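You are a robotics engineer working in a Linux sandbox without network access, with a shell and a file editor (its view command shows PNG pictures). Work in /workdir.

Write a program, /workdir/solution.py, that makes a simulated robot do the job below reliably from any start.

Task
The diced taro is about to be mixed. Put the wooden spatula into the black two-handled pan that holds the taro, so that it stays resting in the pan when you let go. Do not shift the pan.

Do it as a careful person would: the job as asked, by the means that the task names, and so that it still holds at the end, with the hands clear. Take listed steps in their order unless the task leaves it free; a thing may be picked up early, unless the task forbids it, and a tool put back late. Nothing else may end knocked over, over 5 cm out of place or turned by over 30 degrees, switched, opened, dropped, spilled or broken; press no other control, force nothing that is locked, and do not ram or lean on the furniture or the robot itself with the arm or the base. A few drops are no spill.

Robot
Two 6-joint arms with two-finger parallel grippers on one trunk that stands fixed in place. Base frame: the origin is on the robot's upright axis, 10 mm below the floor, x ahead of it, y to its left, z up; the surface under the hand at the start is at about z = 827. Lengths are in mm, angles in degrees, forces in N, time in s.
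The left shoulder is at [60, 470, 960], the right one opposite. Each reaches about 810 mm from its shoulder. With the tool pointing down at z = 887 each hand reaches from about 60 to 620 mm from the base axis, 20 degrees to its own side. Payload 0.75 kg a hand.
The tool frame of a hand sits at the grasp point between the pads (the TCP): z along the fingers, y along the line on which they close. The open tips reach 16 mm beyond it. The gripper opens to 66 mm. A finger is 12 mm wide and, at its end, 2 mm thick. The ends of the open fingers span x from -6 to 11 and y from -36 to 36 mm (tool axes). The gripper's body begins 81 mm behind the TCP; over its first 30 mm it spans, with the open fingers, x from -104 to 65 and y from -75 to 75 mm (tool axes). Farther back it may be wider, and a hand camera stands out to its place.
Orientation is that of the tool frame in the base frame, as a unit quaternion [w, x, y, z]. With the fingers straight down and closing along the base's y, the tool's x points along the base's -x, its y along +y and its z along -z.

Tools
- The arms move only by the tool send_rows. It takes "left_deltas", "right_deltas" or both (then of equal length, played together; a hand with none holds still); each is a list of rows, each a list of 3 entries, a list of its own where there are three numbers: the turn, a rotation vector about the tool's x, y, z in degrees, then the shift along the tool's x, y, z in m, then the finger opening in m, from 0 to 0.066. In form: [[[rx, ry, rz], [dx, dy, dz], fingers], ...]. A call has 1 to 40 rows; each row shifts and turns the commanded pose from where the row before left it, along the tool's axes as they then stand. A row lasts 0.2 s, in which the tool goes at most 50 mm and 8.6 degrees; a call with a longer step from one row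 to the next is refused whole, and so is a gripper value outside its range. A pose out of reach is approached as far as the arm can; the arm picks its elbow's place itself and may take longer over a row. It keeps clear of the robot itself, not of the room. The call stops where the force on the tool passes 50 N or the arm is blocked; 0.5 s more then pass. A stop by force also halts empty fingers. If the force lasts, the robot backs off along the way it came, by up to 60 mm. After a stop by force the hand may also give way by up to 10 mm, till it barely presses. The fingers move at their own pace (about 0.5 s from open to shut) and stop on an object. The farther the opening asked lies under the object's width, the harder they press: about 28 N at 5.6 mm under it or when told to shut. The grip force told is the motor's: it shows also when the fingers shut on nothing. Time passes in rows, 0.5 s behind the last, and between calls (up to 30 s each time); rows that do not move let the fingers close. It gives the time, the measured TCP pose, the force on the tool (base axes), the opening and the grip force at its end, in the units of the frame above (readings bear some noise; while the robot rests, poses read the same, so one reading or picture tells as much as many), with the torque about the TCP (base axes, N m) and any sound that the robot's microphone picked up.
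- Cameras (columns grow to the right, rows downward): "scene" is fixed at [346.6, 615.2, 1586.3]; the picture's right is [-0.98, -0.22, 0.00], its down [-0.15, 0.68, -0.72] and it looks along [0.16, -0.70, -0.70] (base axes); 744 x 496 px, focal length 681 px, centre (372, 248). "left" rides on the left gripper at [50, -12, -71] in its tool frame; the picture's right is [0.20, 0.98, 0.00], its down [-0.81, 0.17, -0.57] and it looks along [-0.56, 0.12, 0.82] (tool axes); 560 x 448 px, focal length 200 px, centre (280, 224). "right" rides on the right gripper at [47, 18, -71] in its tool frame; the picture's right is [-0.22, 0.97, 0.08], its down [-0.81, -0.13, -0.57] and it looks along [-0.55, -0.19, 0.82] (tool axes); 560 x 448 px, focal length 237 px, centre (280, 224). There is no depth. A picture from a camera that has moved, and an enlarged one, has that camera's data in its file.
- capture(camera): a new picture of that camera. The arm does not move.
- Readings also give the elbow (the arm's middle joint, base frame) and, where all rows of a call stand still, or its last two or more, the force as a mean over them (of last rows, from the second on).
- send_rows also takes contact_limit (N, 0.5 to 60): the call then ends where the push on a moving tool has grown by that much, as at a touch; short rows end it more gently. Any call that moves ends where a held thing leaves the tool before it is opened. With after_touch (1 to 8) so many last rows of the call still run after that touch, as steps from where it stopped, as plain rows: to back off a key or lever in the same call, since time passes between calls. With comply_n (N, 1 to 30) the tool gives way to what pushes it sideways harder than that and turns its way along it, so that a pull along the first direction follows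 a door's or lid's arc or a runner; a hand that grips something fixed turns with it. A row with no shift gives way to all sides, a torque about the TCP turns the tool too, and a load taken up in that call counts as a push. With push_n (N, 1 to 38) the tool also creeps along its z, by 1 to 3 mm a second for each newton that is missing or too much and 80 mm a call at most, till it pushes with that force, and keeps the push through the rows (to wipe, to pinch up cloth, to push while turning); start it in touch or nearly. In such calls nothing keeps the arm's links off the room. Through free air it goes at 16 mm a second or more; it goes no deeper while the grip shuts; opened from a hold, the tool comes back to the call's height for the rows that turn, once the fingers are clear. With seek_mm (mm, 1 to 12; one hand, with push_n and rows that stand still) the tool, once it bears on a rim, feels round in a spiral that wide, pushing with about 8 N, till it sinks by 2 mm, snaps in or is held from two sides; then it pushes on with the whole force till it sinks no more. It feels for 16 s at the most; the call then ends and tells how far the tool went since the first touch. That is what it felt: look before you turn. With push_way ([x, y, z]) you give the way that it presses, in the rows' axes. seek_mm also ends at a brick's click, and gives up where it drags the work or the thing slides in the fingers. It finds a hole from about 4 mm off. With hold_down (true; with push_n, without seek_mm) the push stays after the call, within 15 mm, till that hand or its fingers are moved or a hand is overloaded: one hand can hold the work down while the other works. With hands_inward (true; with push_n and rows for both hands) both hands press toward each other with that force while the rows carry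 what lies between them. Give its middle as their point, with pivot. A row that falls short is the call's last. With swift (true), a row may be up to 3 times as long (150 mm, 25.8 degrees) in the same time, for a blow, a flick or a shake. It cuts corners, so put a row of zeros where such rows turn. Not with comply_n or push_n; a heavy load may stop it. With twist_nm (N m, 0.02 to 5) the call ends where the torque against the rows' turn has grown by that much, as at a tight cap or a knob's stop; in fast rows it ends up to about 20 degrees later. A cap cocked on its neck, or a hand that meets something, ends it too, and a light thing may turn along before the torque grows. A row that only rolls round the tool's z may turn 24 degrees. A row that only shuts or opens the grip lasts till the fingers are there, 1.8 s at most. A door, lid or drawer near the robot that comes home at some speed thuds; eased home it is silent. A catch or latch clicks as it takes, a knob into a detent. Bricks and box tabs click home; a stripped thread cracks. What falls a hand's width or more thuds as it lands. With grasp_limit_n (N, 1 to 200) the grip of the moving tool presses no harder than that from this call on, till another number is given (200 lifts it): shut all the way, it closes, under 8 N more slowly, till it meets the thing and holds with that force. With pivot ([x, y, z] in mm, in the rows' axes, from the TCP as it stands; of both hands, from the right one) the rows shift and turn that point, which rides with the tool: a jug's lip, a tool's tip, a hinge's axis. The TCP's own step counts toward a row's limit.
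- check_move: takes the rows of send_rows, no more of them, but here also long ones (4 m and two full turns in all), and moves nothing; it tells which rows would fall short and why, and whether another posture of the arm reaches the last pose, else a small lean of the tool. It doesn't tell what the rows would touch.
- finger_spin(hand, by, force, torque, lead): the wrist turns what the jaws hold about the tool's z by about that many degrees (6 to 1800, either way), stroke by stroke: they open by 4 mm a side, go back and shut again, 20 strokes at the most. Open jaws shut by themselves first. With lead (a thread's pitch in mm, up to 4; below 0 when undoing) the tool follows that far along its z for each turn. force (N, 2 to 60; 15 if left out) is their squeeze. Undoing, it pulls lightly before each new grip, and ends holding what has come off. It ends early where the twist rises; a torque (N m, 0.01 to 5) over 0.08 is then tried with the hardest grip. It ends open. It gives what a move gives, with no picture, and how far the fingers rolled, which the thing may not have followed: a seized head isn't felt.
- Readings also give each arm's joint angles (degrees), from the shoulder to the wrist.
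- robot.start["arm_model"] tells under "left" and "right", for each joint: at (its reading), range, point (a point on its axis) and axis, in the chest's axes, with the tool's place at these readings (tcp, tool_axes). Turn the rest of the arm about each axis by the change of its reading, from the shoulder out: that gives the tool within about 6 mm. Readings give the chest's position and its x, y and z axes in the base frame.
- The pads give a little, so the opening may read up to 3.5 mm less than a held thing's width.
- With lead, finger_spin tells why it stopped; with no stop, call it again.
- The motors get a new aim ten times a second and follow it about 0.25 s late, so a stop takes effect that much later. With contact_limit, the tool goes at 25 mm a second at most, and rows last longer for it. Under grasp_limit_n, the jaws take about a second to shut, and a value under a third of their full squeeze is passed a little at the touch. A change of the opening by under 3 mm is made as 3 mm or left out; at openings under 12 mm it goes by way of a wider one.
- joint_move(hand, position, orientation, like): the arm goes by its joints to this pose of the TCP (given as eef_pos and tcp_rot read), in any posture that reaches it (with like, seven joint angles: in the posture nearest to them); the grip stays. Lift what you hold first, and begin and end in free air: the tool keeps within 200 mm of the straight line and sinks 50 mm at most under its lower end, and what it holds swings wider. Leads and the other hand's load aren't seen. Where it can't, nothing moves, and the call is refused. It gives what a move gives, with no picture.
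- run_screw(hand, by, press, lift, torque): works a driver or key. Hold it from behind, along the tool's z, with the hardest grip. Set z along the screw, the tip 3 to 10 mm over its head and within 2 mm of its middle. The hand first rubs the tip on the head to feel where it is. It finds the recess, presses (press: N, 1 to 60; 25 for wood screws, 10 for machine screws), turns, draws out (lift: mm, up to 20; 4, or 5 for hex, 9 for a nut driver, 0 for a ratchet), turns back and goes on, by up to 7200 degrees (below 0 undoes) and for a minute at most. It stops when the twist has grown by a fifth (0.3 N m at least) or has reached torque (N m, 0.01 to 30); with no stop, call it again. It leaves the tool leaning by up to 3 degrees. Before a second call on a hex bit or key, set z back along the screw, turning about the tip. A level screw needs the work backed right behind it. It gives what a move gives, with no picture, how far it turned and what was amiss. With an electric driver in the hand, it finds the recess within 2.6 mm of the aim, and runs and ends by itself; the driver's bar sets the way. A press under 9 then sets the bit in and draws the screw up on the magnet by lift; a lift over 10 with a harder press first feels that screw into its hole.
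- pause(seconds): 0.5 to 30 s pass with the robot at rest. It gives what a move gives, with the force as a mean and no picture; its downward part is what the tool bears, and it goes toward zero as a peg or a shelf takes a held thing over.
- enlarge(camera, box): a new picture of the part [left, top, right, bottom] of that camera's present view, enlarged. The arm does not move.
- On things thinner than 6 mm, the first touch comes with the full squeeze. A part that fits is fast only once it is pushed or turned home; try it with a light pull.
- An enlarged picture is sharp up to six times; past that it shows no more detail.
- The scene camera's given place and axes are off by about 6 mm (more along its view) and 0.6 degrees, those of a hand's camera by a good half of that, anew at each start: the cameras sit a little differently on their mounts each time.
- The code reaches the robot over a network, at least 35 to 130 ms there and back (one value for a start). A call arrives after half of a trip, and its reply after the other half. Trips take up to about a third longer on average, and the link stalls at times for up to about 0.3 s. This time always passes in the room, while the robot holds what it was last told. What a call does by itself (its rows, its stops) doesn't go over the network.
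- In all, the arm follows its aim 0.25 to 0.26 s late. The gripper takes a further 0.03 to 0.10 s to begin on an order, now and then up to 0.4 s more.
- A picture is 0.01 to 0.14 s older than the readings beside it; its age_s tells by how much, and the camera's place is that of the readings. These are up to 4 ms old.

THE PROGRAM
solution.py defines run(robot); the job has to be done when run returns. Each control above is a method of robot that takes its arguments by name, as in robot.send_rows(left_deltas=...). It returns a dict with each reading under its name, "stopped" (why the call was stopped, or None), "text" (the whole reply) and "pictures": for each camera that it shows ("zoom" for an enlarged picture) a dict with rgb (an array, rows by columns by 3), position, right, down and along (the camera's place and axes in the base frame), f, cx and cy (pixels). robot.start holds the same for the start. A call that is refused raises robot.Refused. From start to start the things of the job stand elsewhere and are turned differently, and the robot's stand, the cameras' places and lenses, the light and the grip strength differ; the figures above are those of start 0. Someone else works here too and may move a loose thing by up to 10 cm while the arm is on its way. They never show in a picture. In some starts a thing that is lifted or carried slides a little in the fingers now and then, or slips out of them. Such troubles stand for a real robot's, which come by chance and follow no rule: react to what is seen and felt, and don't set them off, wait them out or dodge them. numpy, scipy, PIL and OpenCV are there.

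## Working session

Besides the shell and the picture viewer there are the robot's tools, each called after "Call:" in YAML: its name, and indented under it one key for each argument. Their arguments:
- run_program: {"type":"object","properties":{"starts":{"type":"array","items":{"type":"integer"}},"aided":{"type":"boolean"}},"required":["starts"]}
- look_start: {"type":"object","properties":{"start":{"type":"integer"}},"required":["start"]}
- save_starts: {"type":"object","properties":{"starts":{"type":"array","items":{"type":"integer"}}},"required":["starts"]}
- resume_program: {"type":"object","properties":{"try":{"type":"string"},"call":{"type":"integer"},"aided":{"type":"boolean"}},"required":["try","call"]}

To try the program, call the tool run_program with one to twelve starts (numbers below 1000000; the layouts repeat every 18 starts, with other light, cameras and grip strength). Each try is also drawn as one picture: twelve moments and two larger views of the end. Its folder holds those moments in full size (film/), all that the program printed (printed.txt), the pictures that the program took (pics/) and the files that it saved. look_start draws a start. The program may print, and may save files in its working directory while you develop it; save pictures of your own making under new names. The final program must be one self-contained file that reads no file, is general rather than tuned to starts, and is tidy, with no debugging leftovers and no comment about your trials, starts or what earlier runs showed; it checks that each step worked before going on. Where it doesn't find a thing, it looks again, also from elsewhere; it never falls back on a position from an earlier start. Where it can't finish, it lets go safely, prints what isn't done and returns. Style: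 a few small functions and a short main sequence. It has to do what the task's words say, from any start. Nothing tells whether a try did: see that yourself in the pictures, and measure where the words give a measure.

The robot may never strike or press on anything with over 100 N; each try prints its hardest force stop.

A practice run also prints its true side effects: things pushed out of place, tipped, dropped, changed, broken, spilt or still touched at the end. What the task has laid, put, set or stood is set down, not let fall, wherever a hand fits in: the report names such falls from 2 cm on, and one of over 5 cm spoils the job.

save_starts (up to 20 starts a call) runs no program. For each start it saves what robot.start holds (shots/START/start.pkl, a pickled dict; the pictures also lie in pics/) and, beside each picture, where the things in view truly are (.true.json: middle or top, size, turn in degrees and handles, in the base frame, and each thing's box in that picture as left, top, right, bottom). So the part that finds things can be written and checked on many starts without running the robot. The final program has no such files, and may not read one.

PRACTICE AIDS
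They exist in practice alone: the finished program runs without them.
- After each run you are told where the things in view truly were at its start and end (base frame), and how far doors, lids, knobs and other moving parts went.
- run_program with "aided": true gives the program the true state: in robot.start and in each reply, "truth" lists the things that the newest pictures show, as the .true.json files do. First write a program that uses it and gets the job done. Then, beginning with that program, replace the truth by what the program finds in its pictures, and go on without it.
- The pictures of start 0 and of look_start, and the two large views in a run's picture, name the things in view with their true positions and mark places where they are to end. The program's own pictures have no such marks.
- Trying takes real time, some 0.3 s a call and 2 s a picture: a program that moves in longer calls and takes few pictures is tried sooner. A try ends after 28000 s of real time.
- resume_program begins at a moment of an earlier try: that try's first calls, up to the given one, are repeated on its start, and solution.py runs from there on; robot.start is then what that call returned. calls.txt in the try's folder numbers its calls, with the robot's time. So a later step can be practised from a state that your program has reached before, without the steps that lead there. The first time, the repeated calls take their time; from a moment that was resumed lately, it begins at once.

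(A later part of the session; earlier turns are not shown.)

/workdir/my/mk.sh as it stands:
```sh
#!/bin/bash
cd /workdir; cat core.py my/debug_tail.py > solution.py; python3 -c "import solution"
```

Call:
run_program:
  starts: [1020,1021,1022,1023,1024,1025,20016,20017,20018,20019,20020,20021]

```text
start 1020: the program ran to its end; ended at 303 s after 276 calls; force stops 0; side effects: none; picture: runs/018_start1020/film.png
truly, at the start (base frame, mm): wooden spatula middle [333.0, -68.0, 816.0], turned 75.0 degrees; black kadai pan middle [698.0, 82.0, 882.0], turned -94.0 degrees; steel cup of turmeric middle [558.0, -221.0, 825.0], turned -35.0 degrees; front right burner knob middle [576.0, 180.0, 823.0], turned to 0.0 degrees (shut 0.0, open 180.0)
truly, at the end (base frame, mm): wooden spatula middle [666.0, 127.0, 899.0], turned -52.0 degrees; black kadai pan middle [698.0, 82.0, 882.0], turned -94.0 degrees
truly, parts that move: front right burner knob turns from 0 (shut) to 180 (open) degrees: 0 at the start, 0 to 0 on the way, 0 at the end; back right burner knob turns from 0 (shut) to 180 (open) degrees: 0 at the start, 0 to 0 on the way, 0 at the end; middle burner knob turns from 0 (shut) to 180 (open) degrees: 0 at the start, 0 to 0 on the way, 0 at the end; back left burner knob turns from 0 (shut) to 180 (open) degrees: 0 at the start, 0 to 0 on the way, 0 at the end; top drawer slides from 0 (shut) to 439 (open) mm: 0 at the start, 0 to 0 on the way, 0 at the end; front left burner knob turns from 0 (shut) to 180 (open) degrees: 0 at the start, 0 to 0 on the way, 0 at the end
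Setback: the fingers missed the handle
Setback: stopped in row 5 (left hand): the held thing left the tool; the commanded pose is now the measured one
The spatula rests in the pan.

start 1021: the program ran to its end; ended at 448 s after 454 calls; force stops 0; side effects: none; picture: runs/018_start1021/film.png
truly, at the start (base frame, mm): wooden spatula middle [481.0, 30.0, 836.0], turned 94.0 degrees; black kadai pan middle [735.0, 161.0, 903.0], turned -96.0 degrees; front right burner knob middle [614.0, 266.0, 843.0], turned to 0.0 degrees (shut 0.0, open 180.0)
truly, at the end (base frame, mm): wooden spatula middle [693.0, 215.0, 923.0], turned -54.0 degrees; black kadai pan middle [735.0, 161.0, 903.0], turned -96.0 degrees
truly, parts that move: front right burner knob turns from 0 (shut) to 180 (open) degrees: 0 at the start, 0 to 0 on the way, 0 at the end; back right burner knob turns from 0 (shut) to 180 (open) degrees: 0 at the start, 0 to 0 on the way, 0 at the end; middle burner knob turns from 0 (shut) to 180 (open) degrees: 0 at the start, 0 to 0 on the way, 0 at the end; back left burner knob turns from 0 (shut) to 180 (open) degrees: 0 at the start, 0 to 0 on the way, 0 at the end; top drawer slides from 0 (shut) to 446 (open) mm: 0 at the start, 0 to 0 on the way, 0 at the end; front left burner knob turns from 0 (shut) to 180 (open) degrees: 0 at the start, 0 to 0 on the way, 0 at the end
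Setback: the fingers missed the handle
Setback: stopped in row 5 (left hand): the held thing left the tool; the commanded pose is now the measured one
The spatula rests in the pan.

start 1022: the program ran to its end; ended at 173 s after 172 calls; force stops 0; side effects: none; picture: runs/018_start1022/film.png
truly, at the start (base frame, mm): wooden spatula middle [406.0, -112.0, 849.0], turned 151.0 degrees; black kadai pan middle [697.0, 111.0, 918.0], turned -94.0 degrees; front right burner knob middle [569.0, 213.0, 856.0], turned to 0.0 degrees (shut 0.0, open 180.0)
truly, at the end (base frame, mm): wooden spatula middle [649.0, 163.0, 939.0], turned -51.0 degrees; black kadai pan middle [697.0, 111.0, 918.0], turned -94.0 degrees
truly, parts that move: front right burner knob turns from 0 (shut) to 180 (open) degrees: 0 at the start, 0 to 0 on the way, 0 at the end; back right burner knob turns from 0 (shut) to 180 (open) degrees: 0 at the start, 0 to 0 on the way, 0 at the end; middle burner knob turns from 0 (shut) to 180 (open) degrees: 0 at the start, 0 to 0 on the way, 0 at the end; back left burner knob turns from 0 (shut) to 180 (open) degrees: 0 at the start, 0 to 0 on the way, 0 at the end; front left burner knob turns from 0 (shut) to 180 (open) degrees: 0 at the start, 0 to 0 on the way, 0 at the end; top drawer slides from 0 (shut) to 458 (open) mm: 0 at the start, 0 to 0 on the way, 0 at the end
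The spatula rests in the pan.

start 1023: the program ran to its end; ended at 91 s after 83 calls; force stops 0; side effects: none; picture: runs/018_start1023/film.png
truly, at the start (base frame, mm): wooden spatula middle [374.0, -3.0, 822.0], turned -102.0 degrees; black kadai pan middle [705.0, 184.0, 890.0], turned -88.0 degrees; front right burner knob middle [571.0, 272.0, 829.0], turned to 0.0 degrees (shut 0.0, open 180.0); back right burner knob middle [568.0, 352.0, 829.0], turned to 0.0 degrees (shut 0.0, open 180.0); steel cup of turmeric middle [602.0, -129.0, 831.0], turned -74.0 degrees
truly, at the end (base frame, mm): wooden spatula middle [656.0, 226.0, 909.0], turned -50.0 degrees; black kadai pan middle [705.0, 184.0, 890.0], turned -88.0 degrees
truly, parts that move: front right burner knob turns from 0 (shut) to 180 (open) degrees: 0 at the start, 0 to 0 on the way, 0 at the end; back right burner knob turns from 0 (shut) to 180 (open) degrees: 0 at the start, 0 to 0 on the way, 0 at the end; top drawer slides from 0 (shut) to 448 (open) mm: 0 at the start, 0 to 0 on the way, 0 at the end; second drawer slides from 0 (shut) to 448 (open) mm: 0 at the start, 0 to 0 on the way, 0 at the end; third drawer slides from 0 (shut) to 448 (open) mm: 0 at the start, 0 to 0 on the way, 0 at the end
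The spatula rests in the pan.

start 1024: the program ran to its end; ended at 100 s after 93 calls; force stops 0; side effects: none; picture: runs/018_start1024/film.png
truly, at the start (base frame, mm): wooden spatula middle [429.0, -96.0, 824.0], turned -80.0 degrees; black kadai pan middle [694.0, 88.0, 890.0], turned -96.0 degrees; front right burner knob middle [575.0, 190.0, 831.0], turned to 0.0 degrees (shut 0.0, open 180.0); steel cup of turmeric middle [571.0, -176.0, 833.0], turned -64.0 degrees
truly, at the end (base frame, mm): wooden spatula middle [655.0, 143.0, 909.0], turned -57.0 degrees; black kadai pan middle [694.0, 88.0, 890.0], turned -96.0 degrees
truly, parts that move: front right burner knob turns from 0 (shut) to 180 (open) degrees: 0 at the start, 0 to 0 on the way, 0 at the end; back right burner knob turns from 0 (shut) to 180 (open) degrees: 0 at the start, 0 to 0 on the way, 0 at the end; middle burner knob turns from 0 (shut) to 180 (open) degrees: 0 at the start, 0 to 0 on the way, 0 at the end; back left burner knob turns from 0 (shut) to 180 (open) degrees: 0 at the start, 0 to 0 on the way, 0 at the end; front left burner knob turns from 0 (shut) to 180 (open) degrees: 0 at the start, 0 to 0 on the way, 0 at the end; top drawer slides from 0 (shut) to 438 (open) mm: 0 at the start, 0 to 0 on the way, 0 at the end; second drawer slides from 0 (shut) to 438 (open) mm: 0 at the start, 0 to 0 on the way, 0 at the end; third drawer slides from 0 (shut) to 438 (open) mm: 0 at the start, 0 to 0 on the way, 0 at the end
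The spatula rests in the pan.

start 1025: the program ran to its end; ended at 161 s after 158 calls; force stops 0; side effects: none; picture: runs/018_start1025/film.png
truly, at the start (base frame, mm): wooden spatula middle [402.0, -82.0, 829.0], turned 49.0 degrees; black kadai pan middle [700.0, 108.0, 897.0], turned -94.0 degrees; front right burner knob middle [574.0, 207.0, 836.0], turned to 0.0 degrees (shut 0.0, open 180.0)
truly, at the end (base frame, mm): wooden spatula middle [656.0, 155.0, 916.0], turned -45.0 degrees; black kadai pan middle [700.0, 108.0, 897.0], turned -94.0 degrees
truly, parts that move: front right burner knob turns from 0 (shut) to 180 (open) degrees: 0 at the start, 0 to 0 on the way, 0 at the end; back right burner knob turns from 0 (shut) to 180 (open) degrees: 0 at the start, 0 to 0 on the way, 0 at the end; middle burner knob turns from 0 (shut) to 180 (open) degrees: 0 at the start, 0 to 0 on the way, 0 at the end; back left burner knob turns from 0 (shut) to 180 (open) degrees: 0 at the start, 0 to 0 on the way, 0 at the end; front left burner knob turns from 0 (shut) to 180 (open) degrees: 0 at the start, 0 to 0 on the way, 0 at the end; top drawer slides from 0 (shut) to 448 (open) mm: 0 at the start, 0 to 0 on the way, 0 at the end
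The spatula rests in the pan.

start 20016: the program ran to its end; ended at 188 s after 168 calls; force stops 0; side effects: none; picture: runs/018_start20016/film.png
truly, at the start (base frame, mm): wooden spatula middle [409.0, -100.0, 835.0], turned 93.0 degrees; black kadai pan middle [684.0, 140.0, 902.0], turned -84.0 degrees; front right burner knob middle [544.0, 217.0, 841.0], turned to 0.0 degrees (shut 0.0, open 180.0); back right burner knob middle [536.0, 296.0, 841.0], turned to 0.0 degrees (shut 0.0, open 180.0)
truly, at the end (base frame, mm): wooden spatula middle [637.0, 184.0, 920.0], turned -46.0 degrees; black kadai pan middle [684.0, 140.0, 902.0], turned -84.0 degrees
truly, parts that move: front right burner knob turns from 0 (shut) to 180 (open) degrees: 0 at the start, 0 to 0 on the way, 0 at the end; back right burner knob turns from 0 (shut) to 180 (open) degrees: 0 at the start, 0 to 0 on the way, 0 at the end; middle burner knob turns from 0 (shut) to 180 (open) degrees: 0 at the start, 0 to 0 on the way, 0 at the end; back left burner knob turns from 0 (shut) to 180 (open) degrees: 0 at the start, 0 to 0 on the way, 0 at the end; front left burner knob turns from 0 (shut) to 180 (open) degrees: 0 at the start, 0 to 0 on the way, 0 at the end; top drawer slides from 0 (shut) to 444 (open) mm: 0 at the start, 0 to 0 on the way, 0 at the end; second drawer slides from 0 (shut) to 444 (open) mm: 0 at the start, 0 to 0 on the way, 0 at the end
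The spatula rests in the pan.

start 20017: the program ran to its end; ended at 220 s after 214 calls; force stops 0; side effects: none; picture: runs/018_start20017/film.png
truly, at the start (base frame, mm): wooden spatula middle [360.0, -108.0, 849.0], turned -171.0 degrees; black kadai pan middle [661.0, 160.0, 919.0], turned -89.0 degrees; front right burner knob middle [525.0, 251.0, 857.0], turned to 0.0 degrees (shut 0.0, open 180.0); steel cup of turmeric middle [568.0, -177.0, 859.0], turned -92.0 degrees; back right burner knob middle [523.0, 333.0, 857.0], turned to 0.0 degrees (shut 0.0, open 180.0)
truly, at the end (base frame, mm): wooden spatula middle [612.0, 209.0, 939.0], turned -47.0 degrees; black kadai pan middle [661.0, 160.0, 919.0], turned -89.0 degrees; front right burner knob middle [525.0, 251.0, 857.0], turned to 0.0 degrees (shut 0.0, open 180.0); back right burner knob middle [523.0, 333.0, 857.0], turned to 0.0 degrees (shut 0.0, open 180.0)
truly, parts that move: front right burner knob turns from 0 (shut) to 180 (open) degrees: 0 at the start, 0 to 0 on the way, 0 at the end; back right burner knob turns from 0 (shut) to 180 (open) degrees: 0 at the start, 0 to 0 on the way, 0 at the end; middle burner knob turns from 0 (shut) to 180 (open) degrees: 0 at the start, 0 to 0 on the way, 0 at the end; back left burner knob turns from 0 (shut) to 180 (open) degrees: 0 at the start, 0 to 0 on the way, 0 at the end; front left burner knob turns from 0 (shut) to 180 (open) degrees: 0 at the start, 0 to 0 on the way, 0 at the end; top drawer slides from 0 (shut) to 459 (open) mm: 0 at the start, 0 to 0 on the way, 0 at the end; second drawer slides from 0 (shut) to 459 (open) mm: 0 at the start, 0 to 0 on the way, 0 at the end
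Setback: stopped in row 1 (right hand): the held thing left the tool; the commanded pose is now the measured one
The spatula rests in the pan.

start 20018: the program ran to its end; ended at 178 s after 170 calls; force stops 0; side effects: none; picture: runs/018_start20018/film.png
truly, at the start (base frame, mm): wooden spatula middle [394.0, 87.0, 849.0], turned -165.0 degrees; black kadai pan middle [711.0, 182.0, 918.0], turned -94.0 degrees; front right burner knob middle [583.0, 284.0, 856.0], turned to 0.0 degrees (shut 0.0, open 180.0)
truly, at the end (base frame, mm): wooden spatula middle [666.0, 235.0, 938.0], turned -51.0 degrees; black kadai pan middle [711.0, 182.0, 918.0], turned -94.0 degrees
truly, parts that move: front right burner knob turns from 0 (shut) to 180 (open) degrees: 0 at the start, 0 to 0 on the way, 0 at the end; back right burner knob turns from 0 (shut) to 180 (open) degrees: 0 at the start, 0 to 0 on the way, 0 at the end; middle burner knob turns from 0 (shut) to 180 (open) degrees: 0 at the start, 0 to 0 on the way, 0 at the end; back left burner knob turns from 0 (shut) to 180 (open) degrees: 0 at the start, 0 to 0 on the way, 0 at the end; front left burner knob turns from 0 (shut) to 180 (open) degrees: 0 at the start, 0 to 0 on the way, 0 at the end; top drawer slides from 0 (shut) to 457 (open) mm: 0 at the start, 0 to 0 on the way, 0 at the end; second drawer slides from 0 (shut) to 457 (open) mm: 0 at the start, 0 to 0 on the way, 0 at the end; third drawer slides from 0 (shut) to 457 (open) mm: 0 at the start, 0 to 0 on the way, 0 at the end
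The spatula rests in the pan.

start 20019: the program ran to its end; ended at 101 s after 100 calls; force stops 0; side effects: none; picture: runs/018_start20019/film.png
truly, at the start (base frame, mm): wooden spatula middle [363.0, 23.0, 820.0], turned -51.0 degrees; black kadai pan middle [638.0, 190.0, 887.0], turned -86.0 degrees; front right burner knob middle [501.0, 271.0, 827.0], turned to 0.0 degrees (shut 0.0, open 180.0); back right burner knob middle [496.0, 350.0, 827.0], turned to 0.0 degrees (shut 0.0, open 180.0); steel cup of turmeric middle [556.0, -137.0, 829.0], turned -121.0 degrees; middle burner knob middle [490.0, 429.0, 827.0], turned to 0.0 degrees (shut 0.0, open 180.0)
truly, at the end (base frame, mm): wooden spatula middle [590.0, 232.0, 906.0], turned -41.0 degrees; black kadai pan middle [638.0, 189.0, 887.0], turned -86.0 degrees; front right burner knob middle [501.0, 271.0, 827.0], turned to 0.0 degrees (shut 0.0, open 180.0); back right burner knob middle [496.0, 350.0, 827.0], turned to 0.0 degrees (shut 0.0, open 180.0)
truly, parts that move: front right burner knob turns from 0 (shut) to 180 (open) degrees: 0 at the start, 0 to 0 on the way, 0 at the end; back right burner knob turns from 0 (shut) to 180 (open) degrees: 0 at the start, 0 to 0 on the way, 0 at the end; middle burner knob turns from 0 (shut) to 180 (open) degrees: 0 at the start, 0 to 0 on the way, 0 at the end; back left burner knob turns from 0 (shut) to 180 (open) degrees: 0 at the start, 0 to 0 on the way, 0 at the end; front left burner knob turns from 0 (shut) to 180 (open) degrees: 0 at the start, 0 to 0 on the way, 0 at the end; top drawer slides from 0 (shut) to 443 (open) mm: 0 at the start, 0 to 0 on the way, 0 at the end; second drawer slides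 from 0 (shut) to 443 (open) mm: 0 at the start, 0 to 0 on the way, 0 at the end; third drawer slides from 0 (shut) to 443 (open) mm: 0 at the start, 0 to 0 on the way, 0 at the end
The spatula rests in the pan.

start 20020: the program ran to its end; ended at 286 s after 283 calls; force stops 0; side effects: none; picture: runs/018_start20020/film.png
truly, at the start (base frame, mm): wooden spatula middle [463.0, -83.0, 840.0], turned 179.0 degrees; black kadai pan middle [693.0, 181.0, 909.0], turned -84.0 degrees; front right burner knob middle [550.0, 259.0, 847.0], turned to 0.0 degrees (shut 0.0, open 180.0)
truly, at the end (base frame, mm): wooden spatula middle [652.0, 213.0, 925.0], turned -41.0 degrees; black kadai pan middle [693.0, 181.0, 909.0], turned -84.0 degrees
truly, parts that move: front right burner knob turns from 0 (shut) to 180 (open) degrees: 0 at the start, 0 to 0 on the way, 0 at the end; back right burner knob turns from 0 (shut) to 180 (open) degrees: 0 at the start, 0 to 0 on the way, 0 at the end; middle burner knob turns from 0 (shut) to 180 (open) degrees: 0 at the start, 0 to 0 on the way, 0 at the end; back left burner knob turns from 0 (shut) to 180 (open) degrees: 0 at the start, 0 to 0 on the way, 0 at the end; front left burner knob turns from 0 (shut) to 180 (open) degrees: 0 at the start, 0 to 0 on the way, 0 at the end; top drawer slides from 0 (shut) to 455 (open) mm: 0 at the start, 0 to 0 on the way, 0 at the end; second drawer slides from 0 (shut) to 455 (open) mm: 0 at the start, 0 to 0 on the way, 0 at the end
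Setback: stopped in row 2 (right hand): the held thing left the tool; the commanded pose is now the measured one
Setback: stopped in row 2 (right hand): the held thing left the tool; the commanded pose is now the measured one
The spatula rests in the pan.

start 20021: the program ran to its end; ended at 173 s after 173 calls; force stops 0; side effects: none; picture: runs/018_start20021/film.png
truly, at the start (base frame, mm): wooden spatula middle [336.0, -138.0, 839.0], turned 146.0 degrees; black kadai pan middle [658.0, 124.0, 908.0], turned -89.0 degrees; front right burner knob middle [524.0, 215.0, 847.0], turned to 0.0 degrees (shut 0.0, open 180.0); back right burner knob middle [523.0, 296.0, 847.0], turned to 0.0 degrees (shut 0.0, open 180.0); steel cup of turmeric middle [571.0, -209.0, 849.0], turned -136.0 degrees
truly, at the end (base frame, mm): wooden spatula middle [617.0, 185.0, 928.0], turned -42.0 degrees; black kadai pan middle [658.0, 124.0, 908.0], turned -89.0 degrees; back right burner knob middle [523.0, 296.0, 847.0], turned to 0.0 degrees (shut 0.0, open 180.0); front right burner knob middle [524.0, 215.0, 847.0], turned to 0.0 degrees (shut 0.0, open 180.0); middle burner knob middle [522.0, 377.0, 847.0], turned to 0.0 degrees (shut 0.0, open 180.0)
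truly, parts that move: front right burner knob turns from 0 (shut) to 180 (open) degrees: 0 at the start, 0 to 0 on the way, 0 at the end; back right burner knob turns from 0 (shut) to 180 (open) degrees: 0 at the start, 0 to 0 on the way, 0 at the end; middle burner knob turns from 0 (shut) to 180 (open) degrees: 0 at the start, 0 to 0 on the way, 0 at the end; back left burner knob turns from 0 (shut) to 180 (open) degrees: 0 at the start, 0 to 0 on the way, 0 at the end; front left burner knob turns from 0 (shut) to 180 (open) degrees: 0 at the start, 0 to 0 on the way, 0 at the end; top drawer slides from 0 (shut) to 451 (open) mm: 0 at the start, 0 to 0 on the way, 0 at the end; second drawer slides from 0 (shut) to 451 (open) mm: 0 at the start, 0 to 0 on the way, 0 at the end
The spatula rests in the pan.
```

```bash
cd /workdir && cp core.py my/core_v3.py && my/mk.sh
```

```text
(no output)
```

Call:
run_program:
  starts: [1020,1021,20020]
  aided: true

```text
start 1020: the program ran to its end; ended at 342 s after 309 calls; force stops 0; side effects: none; picture: runs/019_start1020/film.png
truly, at the start (base frame, mm): wooden spatula middle [333.0, -68.0, 816.0], turned 75.0 degrees; black kadai pan middle [698.0, 82.0, 882.0], turned -94.0 degrees; steel cup of turmeric middle [558.0, -221.0, 825.0], turned -35.0 degrees; front right burner knob middle [576.0, 180.0, 823.0], turned to 0.0 degrees (shut 0.0, open 180.0)
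truly, at the end (base frame, mm): wooden spatula middle [648.0, 147.0, 906.0], turned -52.0 degrees; black kadai pan middle [698.0, 82.0, 882.0], turned -94.0 degrees
truly, parts that move: front right burner knob turns from 0 (shut) to 180 (open) degrees: 0 at the start, 0 to 0 on the way, 0 at the end; back right burner knob turns from 0 (shut) to 180 (open) degrees: 0 at the start, 0 to 0 on the way, 0 at the end; middle burner knob turns from 0 (shut) to 180 (open) degrees: 0 at the start, 0 to 0 on the way, 0 at the end; back left burner knob turns from 0 (shut) to 180 (open) degrees: 0 at the start, 0 to 0 on the way, 0 at the end; top drawer slides from 0 (shut) to 439 (open) mm: 0 at the start, 0 to 0 on the way, 0 at the end; second drawer slides from 0 (shut) to 439 (open) mm: 0 at the start, 0 to 0 on the way, 0 at the end; third drawer slides from 0 (shut) to 439 (open) mm: 0 at the start, 0 to 0 on the way, 0 at the end
Setback: stopped in row 5 (left hand): the held thing left the tool; the commanded pose is now the measured one
Setback: stopped in row 5 (left hand): the held thing left the tool; the commanded pose is now the measured one
Setback: stopped in row 5 (left hand): the held thing left the tool; the commanded pose is now the measured one
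The spatula rests in the pan.

start 1021: the program ran to its end; ended at 321 s after 320 calls; force stops 0; side effects: none; picture: runs/019_start1021/film.png
truly, at the start (base frame, mm): wooden spatula middle [481.0, 30.0, 836.0], turned 94.0 degrees; black kadai pan middle [735.0, 161.0, 903.0], turned -96.0 degrees; front right burner knob middle [614.0, 266.0, 843.0], turned to 0.0 degrees (shut 0.0, open 180.0)
truly, at the end (base frame, mm): wooden spatula middle [692.0, 220.0, 923.0], turned -54.0 degrees; black kadai pan middle [735.0, 161.0, 903.0], turned -96.0 degrees; oven temperature dial middle [357.0, 285.0, 729.0], turned to 0.0 degrees (shut 0.0, open 260.0)
truly, parts that move: front right burner knob turns from 0 (shut) to 180 (open) degrees: 0 at the start, 0 to 0 on the way, 0 at the end; back right burner knob turns from 0 (shut) to 180 (open) degrees: 0 at the start, 0 to 0 on the way, 0 at the end; middle burner knob turns from 0 (shut) to 180 (open) degrees: 0 at the start, 0 to 0 on the way, 0 at the end; back left burner knob turns from 0 (shut) to 180 (open) degrees: 0 at the start, 0 to 0 on the way, 0 at the end; top drawer slides from 0 (shut) to 446 (open) mm: 0 at the start, 0 to 0 on the way, 0 at the end; front left burner knob turns from 0 (shut) to 180 (open) degrees: 0 at the start, 0 to 0 on the way, 0 at the end; second drawer slides from 0 (shut) to 446 (open) mm: 0 at the start, 0 to 0 on the way, 0 at the end; third drawer slides from 0 (shut) to 446 (open) mm: 0 at the start, 0 to 0 on the way, 0 at the end
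Setback: stopped in row 3 (right hand): the held thing left the tool; the commanded pose is now the measured one
The spatula rests in the pan.

start 20020: the program ran to its end; ended at 213 s after 205 calls; force stops 0; side effects: none; picture: runs/019_start20020/film.png
truly, at the start (base frame, mm): wooden spatula middle [463.0, -83.0, 840.0], turned 179.0 degrees; black kadai pan middle [693.0, 181.0, 909.0], turned -84.0 degrees; front right burner knob middle [550.0, 259.0, 847.0], turned to 0.0 degrees (shut 0.0, open 180.0)
truly, at the end (base frame, mm): wooden spatula middle [640.0, 227.0, 929.0], turned -41.0 degrees; black kadai pan middle [693.0, 181.0, 909.0], turned -84.0 degrees
truly, parts that move: front right burner knob turns from 0 (shut) to 180 (open) degrees: 0 at the start, 0 to 0 on the way, 0 at the end; back right burner knob turns from 0 (shut) to 180 (open) degrees: 0 at the start, 0 to 0 on the way, 0 at the end; middle burner knob turns from 0 (shut) to 180 (open) degrees: 0 at the start, 0 to 0 on the way, 0 at the end; back left burner knob turns from 0 (shut) to 180 (open) degrees: 0 at the start, 0 to 0 on the way, 0 at the end; front left burner knob turns from 0 (shut) to 180 (open) degrees: 0 at the start, 0 to 0 on the way, 0 at the end; top drawer slides from 0 (shut) to 455 (open) mm: 0 at the start, 0 to 0 on the way, 0 at the end; second drawer slides from 0 (shut) to 455 (open) mm: 0 at the start, 0 to 0 on the way, 0 at the end
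Setback: stopped in row 5 (left hand): the held thing left the tool; the commanded pose is now the measured one
The spatula rests in the pan.
```

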